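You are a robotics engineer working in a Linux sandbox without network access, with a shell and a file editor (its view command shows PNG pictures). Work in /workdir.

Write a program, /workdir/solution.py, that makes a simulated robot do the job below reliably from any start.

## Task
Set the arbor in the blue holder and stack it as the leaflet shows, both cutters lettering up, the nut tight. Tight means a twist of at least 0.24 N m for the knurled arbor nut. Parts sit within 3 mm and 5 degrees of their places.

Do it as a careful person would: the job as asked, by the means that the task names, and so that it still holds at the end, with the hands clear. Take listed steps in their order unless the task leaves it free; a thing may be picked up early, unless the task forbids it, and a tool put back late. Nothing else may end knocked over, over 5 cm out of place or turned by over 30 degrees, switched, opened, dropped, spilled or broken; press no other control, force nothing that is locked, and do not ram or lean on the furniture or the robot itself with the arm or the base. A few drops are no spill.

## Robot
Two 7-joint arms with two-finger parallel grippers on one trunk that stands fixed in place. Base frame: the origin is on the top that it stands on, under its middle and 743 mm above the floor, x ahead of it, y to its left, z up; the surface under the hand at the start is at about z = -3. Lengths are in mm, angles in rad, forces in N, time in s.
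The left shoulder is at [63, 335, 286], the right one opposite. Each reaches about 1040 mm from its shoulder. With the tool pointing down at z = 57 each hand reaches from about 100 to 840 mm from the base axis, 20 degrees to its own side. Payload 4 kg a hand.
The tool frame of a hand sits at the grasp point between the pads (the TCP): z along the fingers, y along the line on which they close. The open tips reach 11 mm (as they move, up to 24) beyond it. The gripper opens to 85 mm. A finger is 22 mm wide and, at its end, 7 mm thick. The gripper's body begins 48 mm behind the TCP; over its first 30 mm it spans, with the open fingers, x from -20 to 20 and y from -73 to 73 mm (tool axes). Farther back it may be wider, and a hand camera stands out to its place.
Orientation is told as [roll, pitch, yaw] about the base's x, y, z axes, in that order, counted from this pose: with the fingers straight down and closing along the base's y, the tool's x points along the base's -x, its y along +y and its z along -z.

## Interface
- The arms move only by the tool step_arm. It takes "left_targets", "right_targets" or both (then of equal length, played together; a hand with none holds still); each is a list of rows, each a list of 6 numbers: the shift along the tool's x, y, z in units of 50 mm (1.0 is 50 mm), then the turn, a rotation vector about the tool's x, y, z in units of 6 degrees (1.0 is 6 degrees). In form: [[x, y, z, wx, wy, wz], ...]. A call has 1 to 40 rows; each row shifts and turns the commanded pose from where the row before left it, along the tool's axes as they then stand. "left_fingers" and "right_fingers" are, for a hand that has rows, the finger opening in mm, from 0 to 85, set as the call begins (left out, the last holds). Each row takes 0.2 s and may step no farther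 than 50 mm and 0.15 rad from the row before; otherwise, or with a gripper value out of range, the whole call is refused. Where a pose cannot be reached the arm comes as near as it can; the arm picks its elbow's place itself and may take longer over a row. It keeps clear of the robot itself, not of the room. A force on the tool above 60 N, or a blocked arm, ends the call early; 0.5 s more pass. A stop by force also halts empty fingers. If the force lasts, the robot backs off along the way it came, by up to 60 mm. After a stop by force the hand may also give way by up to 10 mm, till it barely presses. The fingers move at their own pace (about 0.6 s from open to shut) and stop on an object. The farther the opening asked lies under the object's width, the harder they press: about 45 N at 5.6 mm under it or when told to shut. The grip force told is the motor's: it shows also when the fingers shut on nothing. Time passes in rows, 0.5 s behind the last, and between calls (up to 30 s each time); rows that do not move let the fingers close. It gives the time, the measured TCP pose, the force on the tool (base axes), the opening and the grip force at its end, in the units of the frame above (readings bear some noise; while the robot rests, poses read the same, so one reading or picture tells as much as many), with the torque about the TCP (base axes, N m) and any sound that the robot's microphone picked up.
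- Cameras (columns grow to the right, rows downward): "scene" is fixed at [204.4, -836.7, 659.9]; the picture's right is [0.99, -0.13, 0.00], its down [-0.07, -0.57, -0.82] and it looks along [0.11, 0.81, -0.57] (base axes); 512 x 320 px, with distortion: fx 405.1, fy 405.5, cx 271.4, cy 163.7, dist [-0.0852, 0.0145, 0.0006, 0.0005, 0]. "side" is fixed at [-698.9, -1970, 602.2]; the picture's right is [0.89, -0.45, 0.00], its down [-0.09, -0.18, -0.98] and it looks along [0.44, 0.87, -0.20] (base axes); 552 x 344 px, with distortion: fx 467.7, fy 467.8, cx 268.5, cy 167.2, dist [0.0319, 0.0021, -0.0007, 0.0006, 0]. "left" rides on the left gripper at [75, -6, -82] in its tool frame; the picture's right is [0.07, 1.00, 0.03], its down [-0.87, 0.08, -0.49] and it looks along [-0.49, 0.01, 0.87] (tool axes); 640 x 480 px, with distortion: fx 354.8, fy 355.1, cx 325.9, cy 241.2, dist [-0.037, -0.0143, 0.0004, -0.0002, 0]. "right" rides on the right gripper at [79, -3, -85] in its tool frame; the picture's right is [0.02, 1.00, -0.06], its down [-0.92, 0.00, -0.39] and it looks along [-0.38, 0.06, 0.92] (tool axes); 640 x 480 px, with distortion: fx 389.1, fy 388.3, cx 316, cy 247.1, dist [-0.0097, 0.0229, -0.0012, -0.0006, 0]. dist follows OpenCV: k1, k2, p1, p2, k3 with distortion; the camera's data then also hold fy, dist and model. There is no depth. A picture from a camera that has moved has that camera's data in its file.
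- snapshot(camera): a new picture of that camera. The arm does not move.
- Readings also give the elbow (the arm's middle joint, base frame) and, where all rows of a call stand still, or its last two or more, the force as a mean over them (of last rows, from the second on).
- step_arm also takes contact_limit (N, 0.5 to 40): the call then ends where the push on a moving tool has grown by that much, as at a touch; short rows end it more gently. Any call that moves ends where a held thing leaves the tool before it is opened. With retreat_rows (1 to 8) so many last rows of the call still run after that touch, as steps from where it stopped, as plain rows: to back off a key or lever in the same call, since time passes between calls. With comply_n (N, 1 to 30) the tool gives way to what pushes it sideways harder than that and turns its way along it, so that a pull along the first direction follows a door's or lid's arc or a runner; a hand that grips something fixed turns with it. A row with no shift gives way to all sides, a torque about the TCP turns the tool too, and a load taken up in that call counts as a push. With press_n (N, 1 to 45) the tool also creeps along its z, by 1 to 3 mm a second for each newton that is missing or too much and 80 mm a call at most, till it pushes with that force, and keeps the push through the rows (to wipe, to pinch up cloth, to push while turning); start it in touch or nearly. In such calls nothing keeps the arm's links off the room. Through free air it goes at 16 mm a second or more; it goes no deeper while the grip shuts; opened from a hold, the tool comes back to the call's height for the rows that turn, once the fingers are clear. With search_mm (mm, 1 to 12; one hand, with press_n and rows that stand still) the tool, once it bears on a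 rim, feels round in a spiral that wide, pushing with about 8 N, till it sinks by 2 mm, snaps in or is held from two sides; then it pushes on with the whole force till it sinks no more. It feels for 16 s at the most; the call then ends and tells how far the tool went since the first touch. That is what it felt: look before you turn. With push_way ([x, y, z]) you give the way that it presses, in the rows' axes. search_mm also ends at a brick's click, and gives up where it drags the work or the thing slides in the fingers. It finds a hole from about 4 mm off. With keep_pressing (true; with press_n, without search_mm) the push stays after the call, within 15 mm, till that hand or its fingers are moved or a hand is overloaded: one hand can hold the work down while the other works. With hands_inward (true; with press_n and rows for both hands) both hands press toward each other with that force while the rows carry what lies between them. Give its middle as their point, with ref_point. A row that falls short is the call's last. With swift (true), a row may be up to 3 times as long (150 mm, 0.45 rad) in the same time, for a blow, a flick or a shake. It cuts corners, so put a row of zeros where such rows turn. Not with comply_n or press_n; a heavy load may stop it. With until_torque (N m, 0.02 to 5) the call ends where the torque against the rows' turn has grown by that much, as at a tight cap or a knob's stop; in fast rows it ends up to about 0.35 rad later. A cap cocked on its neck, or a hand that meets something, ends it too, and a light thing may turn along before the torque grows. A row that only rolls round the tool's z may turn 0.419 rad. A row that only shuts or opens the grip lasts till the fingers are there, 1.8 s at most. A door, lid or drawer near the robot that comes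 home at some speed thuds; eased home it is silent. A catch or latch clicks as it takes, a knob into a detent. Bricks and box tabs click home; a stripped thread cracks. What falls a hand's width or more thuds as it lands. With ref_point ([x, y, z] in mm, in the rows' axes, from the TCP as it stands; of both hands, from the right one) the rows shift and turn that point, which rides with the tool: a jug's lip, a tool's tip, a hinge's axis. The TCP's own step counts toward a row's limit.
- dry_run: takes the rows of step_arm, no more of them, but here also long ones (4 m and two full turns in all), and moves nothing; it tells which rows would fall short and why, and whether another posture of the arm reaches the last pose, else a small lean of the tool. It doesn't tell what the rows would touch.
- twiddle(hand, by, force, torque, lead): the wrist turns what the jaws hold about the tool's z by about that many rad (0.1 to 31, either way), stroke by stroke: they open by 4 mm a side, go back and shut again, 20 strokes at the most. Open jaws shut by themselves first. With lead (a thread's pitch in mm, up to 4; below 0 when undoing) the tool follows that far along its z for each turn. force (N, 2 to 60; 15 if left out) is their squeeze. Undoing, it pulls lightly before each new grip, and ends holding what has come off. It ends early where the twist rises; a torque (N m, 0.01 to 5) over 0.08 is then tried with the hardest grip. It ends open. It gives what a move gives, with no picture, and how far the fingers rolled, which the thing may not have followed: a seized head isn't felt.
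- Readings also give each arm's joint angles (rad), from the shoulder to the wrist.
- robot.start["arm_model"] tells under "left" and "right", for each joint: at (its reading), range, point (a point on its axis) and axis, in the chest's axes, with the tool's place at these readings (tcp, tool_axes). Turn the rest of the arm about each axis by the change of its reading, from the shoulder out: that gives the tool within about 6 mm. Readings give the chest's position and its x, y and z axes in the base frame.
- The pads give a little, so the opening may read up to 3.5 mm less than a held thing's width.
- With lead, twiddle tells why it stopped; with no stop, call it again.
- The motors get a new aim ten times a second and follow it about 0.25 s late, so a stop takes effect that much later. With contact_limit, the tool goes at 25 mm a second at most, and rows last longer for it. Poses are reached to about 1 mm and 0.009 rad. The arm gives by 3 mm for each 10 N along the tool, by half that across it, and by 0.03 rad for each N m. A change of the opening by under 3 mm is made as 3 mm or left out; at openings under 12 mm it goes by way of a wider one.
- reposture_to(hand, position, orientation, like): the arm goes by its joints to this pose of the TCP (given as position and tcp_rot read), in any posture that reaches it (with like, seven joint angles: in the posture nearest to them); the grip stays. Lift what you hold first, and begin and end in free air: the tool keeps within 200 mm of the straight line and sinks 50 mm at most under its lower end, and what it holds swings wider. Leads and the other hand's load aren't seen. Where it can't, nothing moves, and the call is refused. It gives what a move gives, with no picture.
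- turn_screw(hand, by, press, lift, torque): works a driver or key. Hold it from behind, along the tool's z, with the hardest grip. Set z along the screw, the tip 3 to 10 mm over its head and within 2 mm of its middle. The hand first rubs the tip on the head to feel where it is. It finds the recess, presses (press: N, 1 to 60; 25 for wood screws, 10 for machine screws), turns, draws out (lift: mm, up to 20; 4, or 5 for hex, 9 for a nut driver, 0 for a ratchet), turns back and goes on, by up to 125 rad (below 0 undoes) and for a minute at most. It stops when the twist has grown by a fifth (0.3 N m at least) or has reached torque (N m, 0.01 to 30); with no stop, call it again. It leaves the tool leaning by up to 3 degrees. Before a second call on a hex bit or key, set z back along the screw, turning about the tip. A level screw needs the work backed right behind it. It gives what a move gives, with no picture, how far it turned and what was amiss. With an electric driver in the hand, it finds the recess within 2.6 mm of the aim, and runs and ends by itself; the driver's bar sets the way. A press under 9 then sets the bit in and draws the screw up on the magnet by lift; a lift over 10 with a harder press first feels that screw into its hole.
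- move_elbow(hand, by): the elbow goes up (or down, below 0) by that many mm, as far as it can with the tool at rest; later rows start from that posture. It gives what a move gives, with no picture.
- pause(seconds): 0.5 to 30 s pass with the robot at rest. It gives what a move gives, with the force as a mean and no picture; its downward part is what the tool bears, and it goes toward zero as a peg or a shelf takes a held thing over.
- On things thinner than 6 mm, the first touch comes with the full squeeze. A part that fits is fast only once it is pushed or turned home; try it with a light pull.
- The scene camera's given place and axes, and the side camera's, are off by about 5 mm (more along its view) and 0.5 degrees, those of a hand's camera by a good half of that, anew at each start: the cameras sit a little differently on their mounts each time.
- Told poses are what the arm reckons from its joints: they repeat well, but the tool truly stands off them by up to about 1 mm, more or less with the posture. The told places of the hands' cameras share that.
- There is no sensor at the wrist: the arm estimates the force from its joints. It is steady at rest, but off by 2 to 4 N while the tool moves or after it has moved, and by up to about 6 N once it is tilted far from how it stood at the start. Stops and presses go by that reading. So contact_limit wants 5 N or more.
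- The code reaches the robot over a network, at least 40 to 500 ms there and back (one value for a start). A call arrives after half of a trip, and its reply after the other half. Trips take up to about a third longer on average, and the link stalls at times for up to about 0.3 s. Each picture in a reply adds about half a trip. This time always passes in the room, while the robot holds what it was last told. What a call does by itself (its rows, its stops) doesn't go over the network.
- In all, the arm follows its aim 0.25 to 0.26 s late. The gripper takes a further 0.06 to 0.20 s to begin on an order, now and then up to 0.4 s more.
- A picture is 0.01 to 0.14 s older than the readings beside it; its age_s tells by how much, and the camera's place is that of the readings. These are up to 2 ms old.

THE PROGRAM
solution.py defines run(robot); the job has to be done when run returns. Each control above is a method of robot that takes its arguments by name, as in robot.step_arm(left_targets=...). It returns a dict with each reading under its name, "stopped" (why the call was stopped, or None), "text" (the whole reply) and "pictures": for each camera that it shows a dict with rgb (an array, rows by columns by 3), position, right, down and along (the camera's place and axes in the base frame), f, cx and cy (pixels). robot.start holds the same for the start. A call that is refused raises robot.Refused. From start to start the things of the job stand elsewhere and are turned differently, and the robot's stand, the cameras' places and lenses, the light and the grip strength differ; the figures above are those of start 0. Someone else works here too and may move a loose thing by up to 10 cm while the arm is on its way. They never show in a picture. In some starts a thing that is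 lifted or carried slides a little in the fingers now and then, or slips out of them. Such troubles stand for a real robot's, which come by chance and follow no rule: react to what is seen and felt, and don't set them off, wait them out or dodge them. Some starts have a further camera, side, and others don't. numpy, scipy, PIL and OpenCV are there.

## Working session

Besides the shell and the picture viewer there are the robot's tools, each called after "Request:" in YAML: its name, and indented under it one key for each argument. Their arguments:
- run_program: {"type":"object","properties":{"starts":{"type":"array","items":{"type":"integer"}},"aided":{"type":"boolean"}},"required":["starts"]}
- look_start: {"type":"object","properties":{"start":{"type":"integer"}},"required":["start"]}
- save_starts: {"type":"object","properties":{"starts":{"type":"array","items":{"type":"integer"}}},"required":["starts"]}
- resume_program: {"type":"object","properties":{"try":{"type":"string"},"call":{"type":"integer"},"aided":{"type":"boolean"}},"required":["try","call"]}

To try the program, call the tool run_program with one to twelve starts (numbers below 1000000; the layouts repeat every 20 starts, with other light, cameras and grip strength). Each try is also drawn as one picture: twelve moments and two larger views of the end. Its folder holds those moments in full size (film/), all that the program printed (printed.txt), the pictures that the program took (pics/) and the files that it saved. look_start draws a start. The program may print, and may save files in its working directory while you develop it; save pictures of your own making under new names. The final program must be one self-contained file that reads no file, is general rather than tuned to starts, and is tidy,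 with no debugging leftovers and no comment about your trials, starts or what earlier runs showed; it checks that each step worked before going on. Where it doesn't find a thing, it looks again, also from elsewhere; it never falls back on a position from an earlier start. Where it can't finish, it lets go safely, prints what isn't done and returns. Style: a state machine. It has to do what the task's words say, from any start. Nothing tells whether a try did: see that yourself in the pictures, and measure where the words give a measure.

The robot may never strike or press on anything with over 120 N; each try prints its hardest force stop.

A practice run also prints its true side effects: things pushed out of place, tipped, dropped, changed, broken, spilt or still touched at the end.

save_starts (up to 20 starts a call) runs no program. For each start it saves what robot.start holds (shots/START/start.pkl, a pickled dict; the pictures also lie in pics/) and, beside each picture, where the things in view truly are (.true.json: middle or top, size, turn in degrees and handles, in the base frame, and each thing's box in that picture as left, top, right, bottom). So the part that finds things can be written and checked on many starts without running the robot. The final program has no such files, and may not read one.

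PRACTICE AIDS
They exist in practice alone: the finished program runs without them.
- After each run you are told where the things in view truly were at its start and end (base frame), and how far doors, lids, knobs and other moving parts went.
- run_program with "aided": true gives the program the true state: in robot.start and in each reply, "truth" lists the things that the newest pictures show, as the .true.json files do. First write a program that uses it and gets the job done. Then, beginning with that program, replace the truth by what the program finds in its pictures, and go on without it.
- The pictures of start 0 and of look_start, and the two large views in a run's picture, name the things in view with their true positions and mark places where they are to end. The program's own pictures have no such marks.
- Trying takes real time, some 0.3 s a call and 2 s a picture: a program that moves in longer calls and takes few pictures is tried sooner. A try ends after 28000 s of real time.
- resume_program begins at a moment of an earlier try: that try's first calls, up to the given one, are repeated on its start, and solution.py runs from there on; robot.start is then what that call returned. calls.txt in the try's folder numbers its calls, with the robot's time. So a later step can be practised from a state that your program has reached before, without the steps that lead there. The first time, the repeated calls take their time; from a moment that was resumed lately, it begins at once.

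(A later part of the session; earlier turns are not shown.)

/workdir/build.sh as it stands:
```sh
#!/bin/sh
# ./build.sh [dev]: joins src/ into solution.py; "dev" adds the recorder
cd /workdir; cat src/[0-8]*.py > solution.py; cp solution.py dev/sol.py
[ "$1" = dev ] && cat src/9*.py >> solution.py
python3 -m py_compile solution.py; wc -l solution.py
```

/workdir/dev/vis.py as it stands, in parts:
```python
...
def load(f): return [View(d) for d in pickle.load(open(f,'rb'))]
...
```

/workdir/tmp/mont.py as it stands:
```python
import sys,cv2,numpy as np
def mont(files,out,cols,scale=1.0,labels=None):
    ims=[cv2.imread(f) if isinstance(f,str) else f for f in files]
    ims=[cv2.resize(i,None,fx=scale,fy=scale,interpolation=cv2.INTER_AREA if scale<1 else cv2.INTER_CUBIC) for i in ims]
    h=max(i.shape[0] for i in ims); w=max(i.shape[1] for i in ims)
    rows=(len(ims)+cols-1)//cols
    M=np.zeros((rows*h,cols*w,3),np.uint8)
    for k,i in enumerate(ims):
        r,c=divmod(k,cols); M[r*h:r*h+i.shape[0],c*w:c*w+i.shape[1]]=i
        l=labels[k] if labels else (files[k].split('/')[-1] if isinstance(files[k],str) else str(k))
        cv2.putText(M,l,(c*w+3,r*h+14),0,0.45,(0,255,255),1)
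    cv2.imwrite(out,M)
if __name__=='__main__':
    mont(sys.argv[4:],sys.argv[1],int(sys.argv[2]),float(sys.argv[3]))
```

```bash
cd /workdir && cat src/80_job.py src/99_dev.py; sed -n '/^def run/,$p' solution.py | head -80
```

```text
# ---------------------------------------------------------------- the job

class Job:
    """A state machine: each state is a method that returns the next one."""

    def __init__(self, robot):
        self.robot = robot
        self.arms = [Arm(robot, hand) for hand in ("left", "right")]
        self.room = Room(self.arms)
        self.things = self.room.things
        self.todo = [ARBOR] + RINGS
        self.arm = None  # the arm that is out of its rest
        self.grip = None
        self.load = None  # what the fingers hold, in the tool's frame
        self.views = []  # pictures of the loose things as they now stand
        self.surveys = 0
        self.setbacks = 0

    def run(self):
        state = self.stow
        while state:
            _TAG[0] = state.__name__ + ' ' + (self.todo[0].name if self.todo else ''); dbg('STATE', _TAG[0])
            try:
                state = state()
            except (Trouble, self.robot.Refused) as trouble:
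                print(f"{state.__name__}: {trouble}"); dbg('TROUBLE', trouble)
                self.setbacks += 1
                state = self.recover if self.setbacks < 4 else None

    @property
    def thing(self):
        return self.things[self.todo[0]]

    @property
    def held(self):
        return self.load.moved(self.arm.pose[:3], self.arm.tool)

    def use(self, arm):
        """Bring this arm over the bench, and the other one to its rest."""
        if arm is not self.arm:
            if self.arm:
                self.go(self.arm.ready)
                self.arm.reposture(self.arm.rest)
            self.arm = arm
            if arm:
                arm.reposture(arm.ready)

    def go(self, pose, gap=None):
        path = self.room.route(self.arm, self.arm.pose, pose, gap or self.arm.gap, self.load)
        if path is None:
            raise Trouble(f"the {self.arm.hand} hand finds no way")
        self.arm.travel(path, gap=gap)
        self.arm.raise_elbow()
        self.arm.settle(path[-1])

    def stow(self):
        for arm in self.arms:
            arm.move(np.r_[arm.pose[:2], 420, arm.pose[3:]])
        for arm in sorted(self.arms, key=lambda arm: -arm.side * arm.pose[1]):
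            arm.reposture(arm.rest)
        return self.survey

    def survey(self):
        self.views = []
        for arm in sorted(self.arms, key=lambda arm: arm is not self.arm):
            if self.arm is arm:
                self.go(arm.ready)
            self.use(arm)
            arm.pose[3] = wrap(arm.pose[3])
            for lookout in LOOKOUTS:
                arm.move(arm.lookout(*lookout), gap=85)
                self.views.append(arm.look())
            arm.reposture(arm.ready)
        if self.room.bench is None:
            self.room.bench, errors = calibrate(self.views)
            for arm in self.arms:
                arm.mount_error = errors[arm.hand]
            dbg('CAL', self.room.bench, errors)
        wanted = self.todo + [HOLDER] * (HOLDER not in self.things)
        found = find(wanted, self.views, self.room.bench, [self.things[HOLDER].foot] if HOLDER in self.things else [])
        for f in found.values(): dbg('FOUND', f.shape.name, f.foot, round(math.degrees(f.yaw)), round(f.score, 2))
        for shape in self.todo:
            self.things.pop(shape, None)
        self.things.update(found)
        self.room.clutter = Clutter(self.views, self.room.bench, self.things.values())
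        return self.choose

    def goals(self):
        shape, holder = self.todo[0], self.things[HOLDER]
        if shape is ARBOR:
            return [replace(self.thing, foot=holder.along(-ARBOR_SINKS), axes=turned(holder.yaw + turn)) for turn in (0, math.pi)]
        arbor = self.things[ARBOR]
        level = FLANGE_TOP + sum(self.things[ring].height for ring in RINGS if ring not in self.todo)
        return [replace(self.thing, foot=arbor.along(level), axes=turned(arbor.yaw + turn)) for turn in range(1 if shape.keyed else 6)]

    def over(self, pick):
        """The pose from which the empty hand comes down to a grip."""
        return np.r_[pick[:2], max(self.room.bench + 190, pick[2] + 85), pick[3:]]

    def entry(self, load, goal):
        """The pose from which a load is lowered to its goal."""
        level = self.room.bench + 50 if load.shape is ARBOR else self.things[ARBOR].along(ARBOR.height)[2] + 15
        return raised(delivery_pose(load, goal), level - goal.foot[2])

    def choose(self):
        if not self.todo:
            return self.finish
        for shape in (HOLDER, self.todo[0]):
            if shape not in self.things:
                raise Trouble(f"the {shape.name} is not to be seen")
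        options = grips(self.room, self.thing, self.goals())
        options.sort(key=lambda grip: grip.cost + 3 * (grip.arm is not self.arm))
        for grip in options[:40]:
            load = self.thing.within(grip.pick[:3], tool_axes(grip.pick))
            over, entry = self.over(grip.pick), self.entry(load, grip.goal)
            onward = self.room.route(grip.arm, over, entry, grip.opening, load)
            if onward is None:
                continue
            self.use(grip.arm)
            there = self.room.route(grip.arm, grip.arm.pose, over, grip.opening)
            if there is not None and grip.arm.can_pass(np.vstack([there[::4], over, grip.pick, over, onward[::4], entry])):
                self.grip = grip
                dbg('GRIP', grip.arm.hand, round(grip.cost), grip.pick, grip.opening)
                return self.approach
        raise Trouble(f"there is no way to take the {self.todo[0].name}")

    def confirm(self):
        """Look at the next thing again; tells whether the chosen grip still suits it."""
        view, before = self.arm.look(), self.thing
        near = refine(before, [view], leeway(across=2))
        dbg('NEAR', near.foot, round(near.score, 2))
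        if near.score < SEEN or apart(near.foot, before.foot) > 4:
            raise Trouble(f"the {before.shape.name} is not where it was")
        self.views.append(view)
        spun = best_spin(refine(near, self.views, leeway(across=0.7)), self.views) if before.shape.keyed else before
        dbg('SPUN', round(math.degrees(spun.yaw)), round(spun.score, 2))
        self.things[before.shape] = replace(near, axes=spun.axes)
        return abs(wrap(spun.yaw - before.yaw)) < 0.2

    def approach(self):
        self.go(self.over(self.grip.pick), self.grip.opening)
        return self.grasp if self.confirm() else self.choose

    def grasp(self):
        arm = self.arm
        pick = grip_pose(self.thing, *self.grip.pick[3:])
        for pose in (raised(pick, 40), pick):
            if arm.feel(pose, 8):
                raise Trouble("the fingers met something on the way down")
        arm.settle(pick)
        if not self.confirm():
            arm.move(self.over(arm.pose))
            return self.choose
        arm.fingers(0)
        if abs(arm.gap - grip_width(self.thing)) > 4.5:
            raise Trouble(f"the fingers missed the {self.thing.shape.name}")
        self.load = self.thing.within(arm.pose[:3], arm.tool)
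        self.load.foot[1] = 0
        self.examine_load()
        return self.carry

    def examine_load(self):
        arm = self.arm
        view = arm.look()
        if abs(arm.gap - grip_width(self.load)) > 4.5:
            self.load = None
            raise Trouble(f"the {self.todo[0].name} has slipped out of the fingers")
        seen = refine(self.held, [view], leeway(across=1.5, up=2, lean=0.03, spin=0.05 * self.load.shape.keyed))
        seen = seen.within(arm.pose[:3], arm.tool)
        dbg('LOAD', seen.along(seen.height) - self.load.along(seen.height), np.degrees(Rotation.from_matrix(seen.axes @ self.load.axes.T).as_rotvec()), round(seen.score, 2))

    def carry(self):
        self.arm.move(self.over(self.arm.pose))
        self.examine_load()
        self.go(self.entry(self.load, self.grip.goal))
        self.examine_load()
        return self.fit

    def fit(self):
        arm, goal = self.arm, self.grip.goal
        put = delivery_pose(self.load, goal)
        short = 0 if goal.shape is ARBOR else standoff(put[None], self.things[ARBOR], arm.gap)[0]
        met = arm.feel(raised(put, short or -7), 12)
        dbg('FIT', met, short, self.held.foot - goal.foot)
        self.examine_load()
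        if self.held.foot[2] - goal.foot[2] > short + (12 if goal.shape is NUT else 4):
            self.setbacks = 9
            raise Trouble('stuck')
        return self.tighten if goal.shape is NUT else self.release

    def tighten(self):
        arm = self.arm
        for _ in range(6):
            r = self.robot.twiddle(hand=arm.hand, by=12, force=15, torque=0.5, lead=1.5)
            dbg(r['fingers rolled'], r['strokes'])
            if arm.read(r):
                break
        return self.release

    def release(self):
        arm, goal = self.arm, self.grip.goal
        arm.fingers(grip_width(goal) + 16)
        self.load = None
        arm.move(np.r_[arm.pose[:2], self.room.bench + 200, arm.pose[3:]])
        seen = refine(goal, [arm.look()], leeway(across=1, spin=0.02))
        dbg('SET', seen.foot - goal.foot, round(math.degrees(wrap(seen.yaw - goal.yaw)), 1), round(seen.score, 2))
        self.things[self.todo.pop(0)] = goal
        return self.choose

    def recover(self):
        arm = self.arm
        arm.look()
        if self.load and arm.gap > 8:
            return None
        self.load = None
        arm.fingers(self.grip.opening)
        arm.move(np.r_[arm.pose[:2], max(arm.pose[2], 270), arm.pose[3:]])
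        return self.survey

    def finish(self):
        self.use(None)


def run(robot):
    Job(robot).run()


# ---- DEV RECORDER
import pickle as _pk, time as _tm, traceback as _tb
np.set_printoptions(precision=2, suppress=True, linewidth=200)
_S = []; _L = open('log.txt', 'w'); _TAG = ['']
def dbg(*a): print(*a, file=_L, flush=True)
def _look(self):
    r = self.robot.snapshot(camera=self.hand); pic = r['pictures'][self.hand]
    d = {k: v for k, v in pic.items() if k != 'rgb'}
    d.update(png=cv2.imencode('.png', np.array(pic['rgb']))[1], hand=self.hand, p=self.pose[:3].copy(), R=self.tool, gap=self.gap, truth=r.get('truth'), tag=_TAG[0], err=self.mount_error)
    _S.append(d); dbg('   shot', len(_S) - 1)
    return View(pic, self.hand, self.pose[:3], self.tool, self.gap, self.mount_error)
Arm.look = _look
_read0 = Arm.read
def _read(self, reply):
    s = _read0(self, reply)
    dbg(f"   t{reply['t']} {self.hand[0]}", self.pose[:3], np.round(self.pose[3:], 3).tolist(), 'lean %.3f' % self.tool[2, 1], 'g', self.gap, 'F', self.force, 'T', self.torque, 'q', self.joints, (s or '')[:110], reply.get('sound', '') or '')
    return s
Arm.read = _read
_run0 = run
def run(robot):
    t = _tm.time()
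    try: _run0(robot)
    except BaseException: print(_tb.format_exc()[-200:]); dbg(_tb.format_exc())
    finally: _pk.dump(_S, open('shots.pkl', 'wb')); print('real', round(_tm.time() - t), 'pics', len(_S))
def run(robot):
    a=min((Arm(robot,h) for h in('left','right')),key=lambda a:a.pose[2])
    def yaw():
        a.look(); return [(t['name'][:5],t['yaw']) for t in _S[-1]['truth'] if t['name'][:4] in('knur','stub')]
    def roll(d,n):
        o=[];h=a.pose[3]
        for i in range(n):
            r=robot.step_arm(**{a.hand+'_targets':[[0,0,0,0,0,d/math.radians(6)],[0]*6,[0]*6]});a.read(r);o.append(f"{a.pose[3]-h:.3f}:{a.torque[2]:.2f}"+str(r.get('sound') or '')+str(r['stopped'] or ''))
        print(d,' '.join(o),yaw())
    print(a.hand,a.joints,yaw())
    roll(-0.03,3);roll(0.03,3)
    a.fingers(0);print(a.gap,a.force,a.torque)
    roll(-0.012,16)
    roll(-0.05,4)
    roll(0.05,4)
    roll(0.015,26)
    roll(0.06,8)


# ---- DEV RECORDER
import pickle as _pk, time as _tm, traceback as _tb
np.set_printoptions(precision=2, suppress=True, linewidth=200)
_S = []; _L = open('log.txt', 'w'); _TAG = ['']
def dbg(*a): print(*a, file=_L, flush=True)
def _look(self):
    r = self.robot.snapshot(camera=self.hand); pic = r['pictures'][self.hand]
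    d = {k: v for k, v in pic.items() if k != 'rgb'}
    d.update(png=cv2.imencode('.png', np.array(pic['rgb']))[1], hand=self.hand, p=self.pose[:3].copy(), R=self.tool, gap=self.gap, truth=r.get('truth'), tag=_TAG[0], err=self.mount_error)
    _S.append(d); dbg('   shot', len(_S) - 1)
    return View(pic, self.hand, self.pose[:3], self.tool, self.gap, self.mount_error)
Arm.look = _look
_read0 = Arm.read
def _read(self, reply):
    s = _read0(self, reply)
    dbg(f"   t{reply['t']} {self.hand[0]}", self.pose[:3], np.round(self.pose[3:], 3).tolist(), 'lean %.3f' % self.tool[2, 1], 'g', self.gap, 'F', self.force, 'T', self.torque, 'q', self.joints, (s or '')[:110], reply.get('sound', '') or '')
    return s
Arm.read = _read
_run0 = run
def run(robot):
    t = _tm.time()
    try: _run0(robot)
    except BaseException: print(_tb.format_exc()[-200:]); dbg(_tb.format_exc())
    finally: _pk.dump(_S, open('shots.pkl', 'wb')); print('real', round(_tm.time() - t), 'pics', len(_S))
```

Request:
resume_program:
  try: "017_start25"
  call: 187
  aided: true

```text
start 25: the program ran to its end; ended at 640 s after 73 calls; force stops 0; side effects: arbor nut is still touched; picture: runs/018_start25/film.png
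truly, at the start (base frame, mm): stub arbor middle [284.0, 186.0, 104.0], turned 35.0 degrees; short collar middle [305.0, -97.0, 5.0], turned 39.0 degrees; large slab cutter middle [411.0, -39.0, 12.0], turned 36.0 degrees; long collar middle [195.0, -44.0, 9.0], turned 87.0 degrees; small slab cutter middle [475.0, 101.0, 9.0], turned 111.0 degrees; running bush middle [548.0, 130.0, 6.0], turned -41.0 degrees; knurled arbor nut middle [202.0, 69.0, 8.0], turned -27.0 degrees; arbor block middle [384.0, 350.0, 26.0], turned -61.0 degrees; leaflet middle [692.0, 179.0, 126.0], turned -96.0 degrees; anti-seize paste tin middle [745.0, 552.0, 29.0], turned 53.0 degrees
truly, at the end (base frame, mm): stub arbor middle [365.0, 110.0, 32.0], turned 82.0 degrees; short collar middle [365.0, 110.0, 43.0], turned 81.0 degrees; large slab cutter middle [365.0, 110.0, 62.0], turned 82.0 degrees; long collar middle [365.0, 109.0, 84.0], turned 84.0 degrees; small slab cutter middle [365.0, 110.0, 103.0], turned 82.0 degrees; running bush middle [365.0, 110.0, 120.0], turned 42.0 degrees; knurled arbor nut middle [365.0, 110.0, 136.0], turned -51.0 degrees; arbor block middle [384.0, 350.0, 26.0], turned -61.0 degrees; leaflet middle [692.0, 179.0, 126.0], turned -96.0 degrees
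right [ 1.18  0.7   0.35  1.4  -0.21  1.11 -1.94] [('stub ', 85.0), ('knurl', -48.0)]
-0.03 0.032:0.05 0.063:0.05 0.090:0.02 [('stub ', 85.0), ('knurl', -48.0)]
0.03 -0.023:0.03 -0.055:0.05 -0.086:0.03 [('stub ', 85.0), ('knurl', -48.0)]
33.7 [ 1.6 -1.1 -0.6] [0.15 0.12 0.02]
-0.012 0.003:-0.17 0.015:-0.17 0.028:-0.15 0.042:-0.16 0.052:-0.24 0.063:-0.32 0.073:-0.31 0.083:-0.35 0.096:-0.43 0.106:-0.41 0.117:-0.48 0.131:-0.48 0.139:-0.54 0.153:-0.49 0.169:-0.55 0.176:-0.51 [('stub ', 85.0), ('knurl', -45.0)]
-0.05 0.053:-0.45 0.107:-0.41 0.156:-0.37 0.208:-0.31 [('stub ', 85.0), ('knurl', -33.0)]
0.05 -0.042:-0.04 -0.082:0.22 -0.131:0.29 -0.180:0.31 [('stub ', 82.0), ('knurl', -42.0)]
0.015 -0.019:0.36 -0.031:0.34 -0.045:0.37 -0.065:0.29 -0.073:0.33 -0.091:0.31 -0.108:0.29 -0.119:0.37 -0.133:0.35 -0.146:0.41 -0.160:0.44 -0.176:0.45 -0.190:0.42 -0.202:0.49 -0.223:0.36 -0.239:0.31 -0.256:0.24 -0.274:0.18 -0.286:0.24 -0.303:0.21 -0.316:0.21 -0.333:0.17 -0.347:0.12 -0.363:0.05 -0.382:0.13 -0.393:0.10 [('stub ', 82.0), ('knurl', -50.0)]
0.06 -0.064:0.04 -0.120:0.23 -0.176:0.39 -0.233:0.32 -0.300:0.18 -0.360:0.04 -0.421:0.16 -0.482:0.15 [('stub ', 82.0), ('knurl', -51.0)]
real 225 pics 8
```

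```bash
cd /workdir
./build.sh dev; for s in 21 23 24 26 30 33 34; do echo "== $s"; grep -n -B5 -E "TROUBLE (stuck|.*left|.*slipped)" data/r$s.log | cut -c1-230 | sed 's/ q \[[^]]*\]//' ; done; cat dev/off.py tmp/show.py
```

```text
1106 solution.py
== 21
197-   t266.6 r [203.8  20.2  23.5] [1.124, -0.002] lean 0.000 g 28.1 F [-1.7  0.   0.4] T [ 0.06 -0.31 -0.09]  
198-   shot 43
199-LOAD [ 1.01  0.28 -1.29] [ 0.67  0.16 -2.76] 0.46
200-STATE carry long collar
201-   t268.4 r [203.3  19.4 162.9] [1.124, 0.0] lean 0.000 g 0.0 F [-2.1  0.1 -0.4] T [ 0.08 -0.42 -0.15] stopped in row 5 (right hand): the held thing left the tool; the commanded po
202:TROUBLE the right hand did not arrive: stopped in row 5 (right hand): the held thing left the tool; the commanded pose is now the measured one
== 23
343-   t453.1 r [ 17.9 148.7  18.9] [2.788, 0.002] lean 0.005 g 39.7 F [-0.6  0.6 -0.3] T [ 0.06 -0.03  0.09]  
344-   shot 76
345-LOAD [-1.76 -0.04  1.8 ] [-0.25 -1.12 -0.94] 0.54
346-STATE carry small cutter
347-   t454.8 r [ 17.2 148.2 184.7] [2.787, -0.002] lean 0.002 g 24.5 F [ 1.1 -0.6  0.3] T [ 0.15  0.18 -0.05] stopped in row 7 (right hand): the held thing left the tool; the commande
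348:TROUBLE the right hand did not arrive: stopped in row 7 (right hand): the held thing left the tool; the commanded pose is now the measured one
== 24
127-STATE fit short collar
128-   t215.3 r [282.2 -33.7 142.6] [2.62, -0.304] lean 0.005 g 28.1 F [ 1.6 -0.1  3.6] T [-0.19 -0.03 -0.01] stopped in row 12 (right hand): the force on the tool changed by as much a
129-FIT True 30.0 [ 1.1  -1.1  78.25]
130-   shot 32
131-LOAD [ 0.49  1.27 -1.28] [ 2.97 -2.48  2.37] 0.24
132:TROUBLE stuck
== 26
120-STATE carry short collar
121-   t191.3 r [316.  -28.6 182.7] [-1.28, 0.0] lean 0.000 g 27.9 F [ 1.9 -1.1 -1.8] T [0.2  0.23 0.  ]  
122-   shot 30
123-LOAD [-1.54  0.41  2.18] [ 0.53 -2.11  0.39] 0.56
124-   t193.1 r [310.1 -24.  221.7] [-0.936, 0.007] lean 0.000 g 0.0 F [ 2.2 -0.8 -1.5] T [ 0.04  0.16 -0.04] stopped in row 4 (right hand): the held thing left the tool; the commanded
125:TROUBLE the right hand did not arrive: stopped in row 4 (right hand): the held thing left the tool; the commanded pose is now the measured one
--
411-   t578.1 r [ 31.7 114.1  18.3] [0.676, 0.002] lean -0.002 g 34.1 F [ 0.   1.3 -1.2] T [-0.31 -0.04  0.09]  
412-   shot 105
413-LOAD [-1.41  0.52  2.71] [ 0.41 -2.83  0.01] 0.54
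414-STATE carry running bush
415-   t580.5 r [ 31.6 114.4 182.7] [0.678, 0.002] lean -0.002 g 21.7 F [ 0.7  1.6 -0.4] T [-0.21  0.13 -0.06] stopped in row 7 (right hand): the held thing left the tool; the commande
416:TROUBLE the right hand did not arrive: stopped in row 7 (right hand): the held thing left the tool; the commanded pose is now the measured one
== 30
299-STATE fit running bush
300-   t343.8 l [279.8  72.4 146.1] [-1.047, -0.3] lean 0.000 g 33.6 F [-1.2  3.3  0.2] T [-0.25 -0.2  -0.02] stopped in row 10 (left hand): the force on the tool changed by as much as
301-FIT True 0.0 [-0.89  1.05 12.  ]
302-   shot 63
303-LOAD [ 2.31 -0.26 -3.89] [-0.79 -0.62  0.24] 0.32
304:TROUBLE stuck
== 33
== 34
79-   t167.2 r [442.5  25.2 177.8] [-1.309, 0.004] lean -0.002 g 16.0 F [1.7 0.7 1.2] T [-0.2   0.33  0.2 ]  
80-   shot 22
81-LOAD [-0.46  1.23  0.3 ] [0.11 0.09 0.96] 0.57
82-STATE carry arbor
83-   t169.5 r [442.5  25.2 263.5] [-1.311, 0.005] lean -0.002 g 0.0 F [ 2.   2.6 -1.8] T [-0.43  0.41  0.05] stopped in row 5 (right hand): the held thing left the tool; the commanded
84:TROUBLE the right hand did not arrive: stopped in row 5 (right hand): the held thing left the tool; the commanded pose is now the measured one
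--
171-STATE fit arbor
172-   t333.3 l [353.5 162.1 119.4] [1.433, 0.005] lean 0.000 g 16.0 F [ 1.   0.  -5.7] T [ 0.07  0.05 -0.18] stopped in row 31 (left hand): the force on the tool changed by as much as
173-FIT True 0 [ 0.44  1.76 13.5 ]
174-   shot 49
175-LOAD [ 1.83 -0.37  4.36] [-0.3  -1.3   4.73] 0.59
176:TROUBLE stuck
import sys,pickle,time,math,cv2,numpy as np
sys.path[:0]=['/workdir/dev','/workdir/tmp']
import sol; from sol import *
from mont import mont
np.set_printoptions(precision=2,suppress=True,linewidth=170)
TN={'arbor':'stub arbor','short collar':'short collar','long collar':'long collar','large cutter':'large slab cutter','small cutter':'small slab cutter','running bush':'running bush','nut':'knurled arbor nut'}
def mkview(d,err=None):
    pic=dict(d,rgb=cv2.imdecode(d['png'],1)); v=View(pic,d['hand'],d['p'],d['R'],d['gap'],d.get('err',np.zeros(6)) if err is None else err); v.d=d; return v
def truth(D):
    T={}
    for d in D:
        for t in d['truth'] or []: T[t['name']]=t
    return T
def old(s):
    D=[d for d in pickle.load(open(f'/workdir/data/s{s}.pkl','rb')) if d['tag'] in('survey','spin')]
    z,E=pickle.load(open('/workdir/data/cal2.pkl','rb'))[s]
    return [mkview(d,E[d['hand']]) for d in D],truth(D),z
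def overlay(th,v,size=300,pad=8,draw=True):
    e=th.shape.edges((v.eye-th.foot)@th.axes/th.scale); u=v.project(th.foot+th.scale*e[:,:3]@th.axes.T)
    c=(u.min(0)+u.max(0))/2; k=size/((u.max(0)-u.min(0)).max()+2*pad)
    im=cv2.warpAffine(v.rgb[...,::-1],np.array([[k,0,size/2-k*c[0]],[0,k,size/2-k*c[1]]]),(size,size),flags=cv2.INTER_CUBIC)
    if draw:
        for p in (u-c)*k+size/2: cv2.circle(im,(int(p[0]*8),int(p[1]*8)),6,(0,255,0),-1,cv2.LINE_AA,3)
    return im
import sys; sys.path.insert(0,'dev')
from off import *
o=[];L=[]
for a in sys.argv[3:]:
    s,ii=a.split(':');D=pickle.load(open(f'data/r{s}.pkl','rb'))
    for i in ii.split(','):
        d=D[int(i)];o.append(cv2.imdecode(d['png'],1)[...,::-1].copy());L.append(f'{s}:{i} '+d['tag'])
mont(o,'tmp/m1.png',int(sys.argv[1]),float(sys.argv[2]),L)
```

```bash
cd /workdir && sed -n '118,131p' data/r24.log | cut -c1-260; sed -n '288,303p' data/r30.log | cut -c1-260; python3 tmp/show.py 2 0.9 24:31,32 30:62,63; python3 - <<'E'
import pickle
D=pickle.load(open('/workdir/data/r24.pkl','rb'))
for i in (29,30,31,32): print([ (t['name'],t.get('middle'),t.get('size'),t.get('yaw')) for t in D[i]['truth'] if t['name'][:4] in ('shor','stub')])
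print(D[32]['truth'][0])
D=pickle.load(open('/workdir/data/r21.pkl','rb'))
print([t for t in D[44]['truth'] if t['name'][:4]=='long'])
E
```

```text
STATE carry short collar
   t200.4 r [335.1 -91.1 188.1] [-1.037, -0.293] lean 0.005 g 28.1 F [ 0.7 -0.2 -1.3] T [0.11 0.18 0.11] q [ 0.7   0.29  0.29  1.99 -0.46  0.96 -1.17]  
   shot 30
LOAD [-2.7   0.34  3.56] [ 0.59 -2.53 -2.07] 0.45
   t208.7 r [281.3 -32.  179. ] [2.622, -0.29] lean 0.000 g 28.1 F [ 0.1 -0.3 -0.5] T [-0.03 -0.05  0.07] q [ 0.84  0.36 -0.42  1.96  0.53  0.98  1.05]  
   t210.1 r [282.1 -32.6 179.9] [2.621, -0.298] lean -0.001 g 28.1 F [-0.7 -0.5 -1.5] T [-0.02 -0.18  0.07] q [ 0.85  0.36 -0.42  1.95  0.53  0.99  1.04]  
   t211.6 r [280.6 -32.8 179.9] [2.621, -0.298] lean -0.001 g 28.1 F [ 0.7 -0.7 -1. ] T [0.03 0.05 0.04] q [ 0.85  0.36 -0.42  1.96  0.53  0.99  1.04]  
   shot 31
LOAD [ 0.11  1.09 -0.16] [ 2.29 -5.03 -2.87] 0.34
STATE fit short collar
   t215.3 r [282.2 -33.7 142.6] [2.62, -0.304] lean 0.005 g 28.1 F [ 1.6 -0.1  3.6] T [-0.19 -0.03 -0.01] q [ 0.9   0.43 -0.36  2.02  0.6   0.87  0.96] stopped in row 12 (right hand): the force on the tool changed by as much as was asked; the commanded pose no
FIT True 30.0 [ 1.1  -1.1  78.25]
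   shot 32
LOAD [ 0.49  1.27 -1.28] [ 2.97 -2.48  2.37] 0.24
SPUN -121 0.55
   t336.4 l [127.1 -17.   20.1] [-0.444, -0.3] lean 0.002 g 33.6 F [-0.6  1.  -0.9] T [-0.01 -0.04  0.03] q [ 1.1   0.73 -0.13  1.97 -0.2   0.67 -0.6 ]  
   shot 60
LOAD [-1.34  0.63  1.44] [ 1.03  0.16 -0.32] 0.63
STATE carry running bush
   t338.5 l [126.8 -16.6 182.6] [-0.444, -0.3] lean 0.002 g 33.6 F [-0.3  0.5 -1.1] T [-0.02 -0.17 -0.24] q [ 1.1   0.41 -0.13  1.83 -0.18  1.12 -0.69]  
   shot 61
LOAD [-0.83  0.93  0.89] [-0.25 -1.13  0.07] 0.6
   t341.2 l [280.9  70.7 173.5] [-1.046, -0.302] lean -0.003 g 33.6 F [0.2 0.7 0. ] T [-0.11 -0.11  0.12] q [ 0.83  0.46 -0.11  1.78  0.09  1.2   0.07]  
   shot 62
LOAD [-1.5   0.99  1.82] [ 0.06 -1.62 -0.02] 0.54
STATE fit running bush
   t343.8 l [279.8  72.4 146.1] [-1.047, -0.3] lean 0.000 g 33.6 F [-1.2  3.3  0.2] T [-0.25 -0.2  -0.02] q [ 0.82  0.5  -0.11  1.83  0.1   1.12  0.07] stopped in row 10 (left hand): the force on the tool changed by as much as was asked; the commanded pose now
FIT True 0.0 [-0.89  1.05 12.  ]
   shot 63
LOAD [ 2.31 -0.26 -3.89] [-0.79 -0.62  0.24] 0.32
[('stub arbor', None, [42.0, 32.0, 210.0], -103.0), ('short collar', None, [28.0, 28.0, 12.0], 49.0)]
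[('stub arbor', None, [42.0, 32.0, 210.0], -103.0), ('short collar', None, [28.0, 28.0, 12.0], 49.0)]
[('stub arbor', None, [42.0, 32.0, 210.0], -103.0), ('short collar', None, [28.0, 28.0, 12.0], -103.0)]
[('stub arbor', None, [42.0, 32.0, 210.0], -104.0), ('short collar', None, [28.0, 28.0, 12.0], -103.0)]
{'name': 'stub arbor', 'centre': [286.0, -36.0, 32.0], 'size': [42.0, 32.0, 210.0], 'yaw': -104.0, 'tilt': 0, 'foot_top_z': [-73.0, 138.0]}
[{'name': 'long collar', 'centre': [229.0, 46.0, 11.0], 'size': [28.0, 28.0, 19.0], 'yaw': 142.0, 'tilt': 90, 'foot_top_z': [-9.0, 30.0]}]
```

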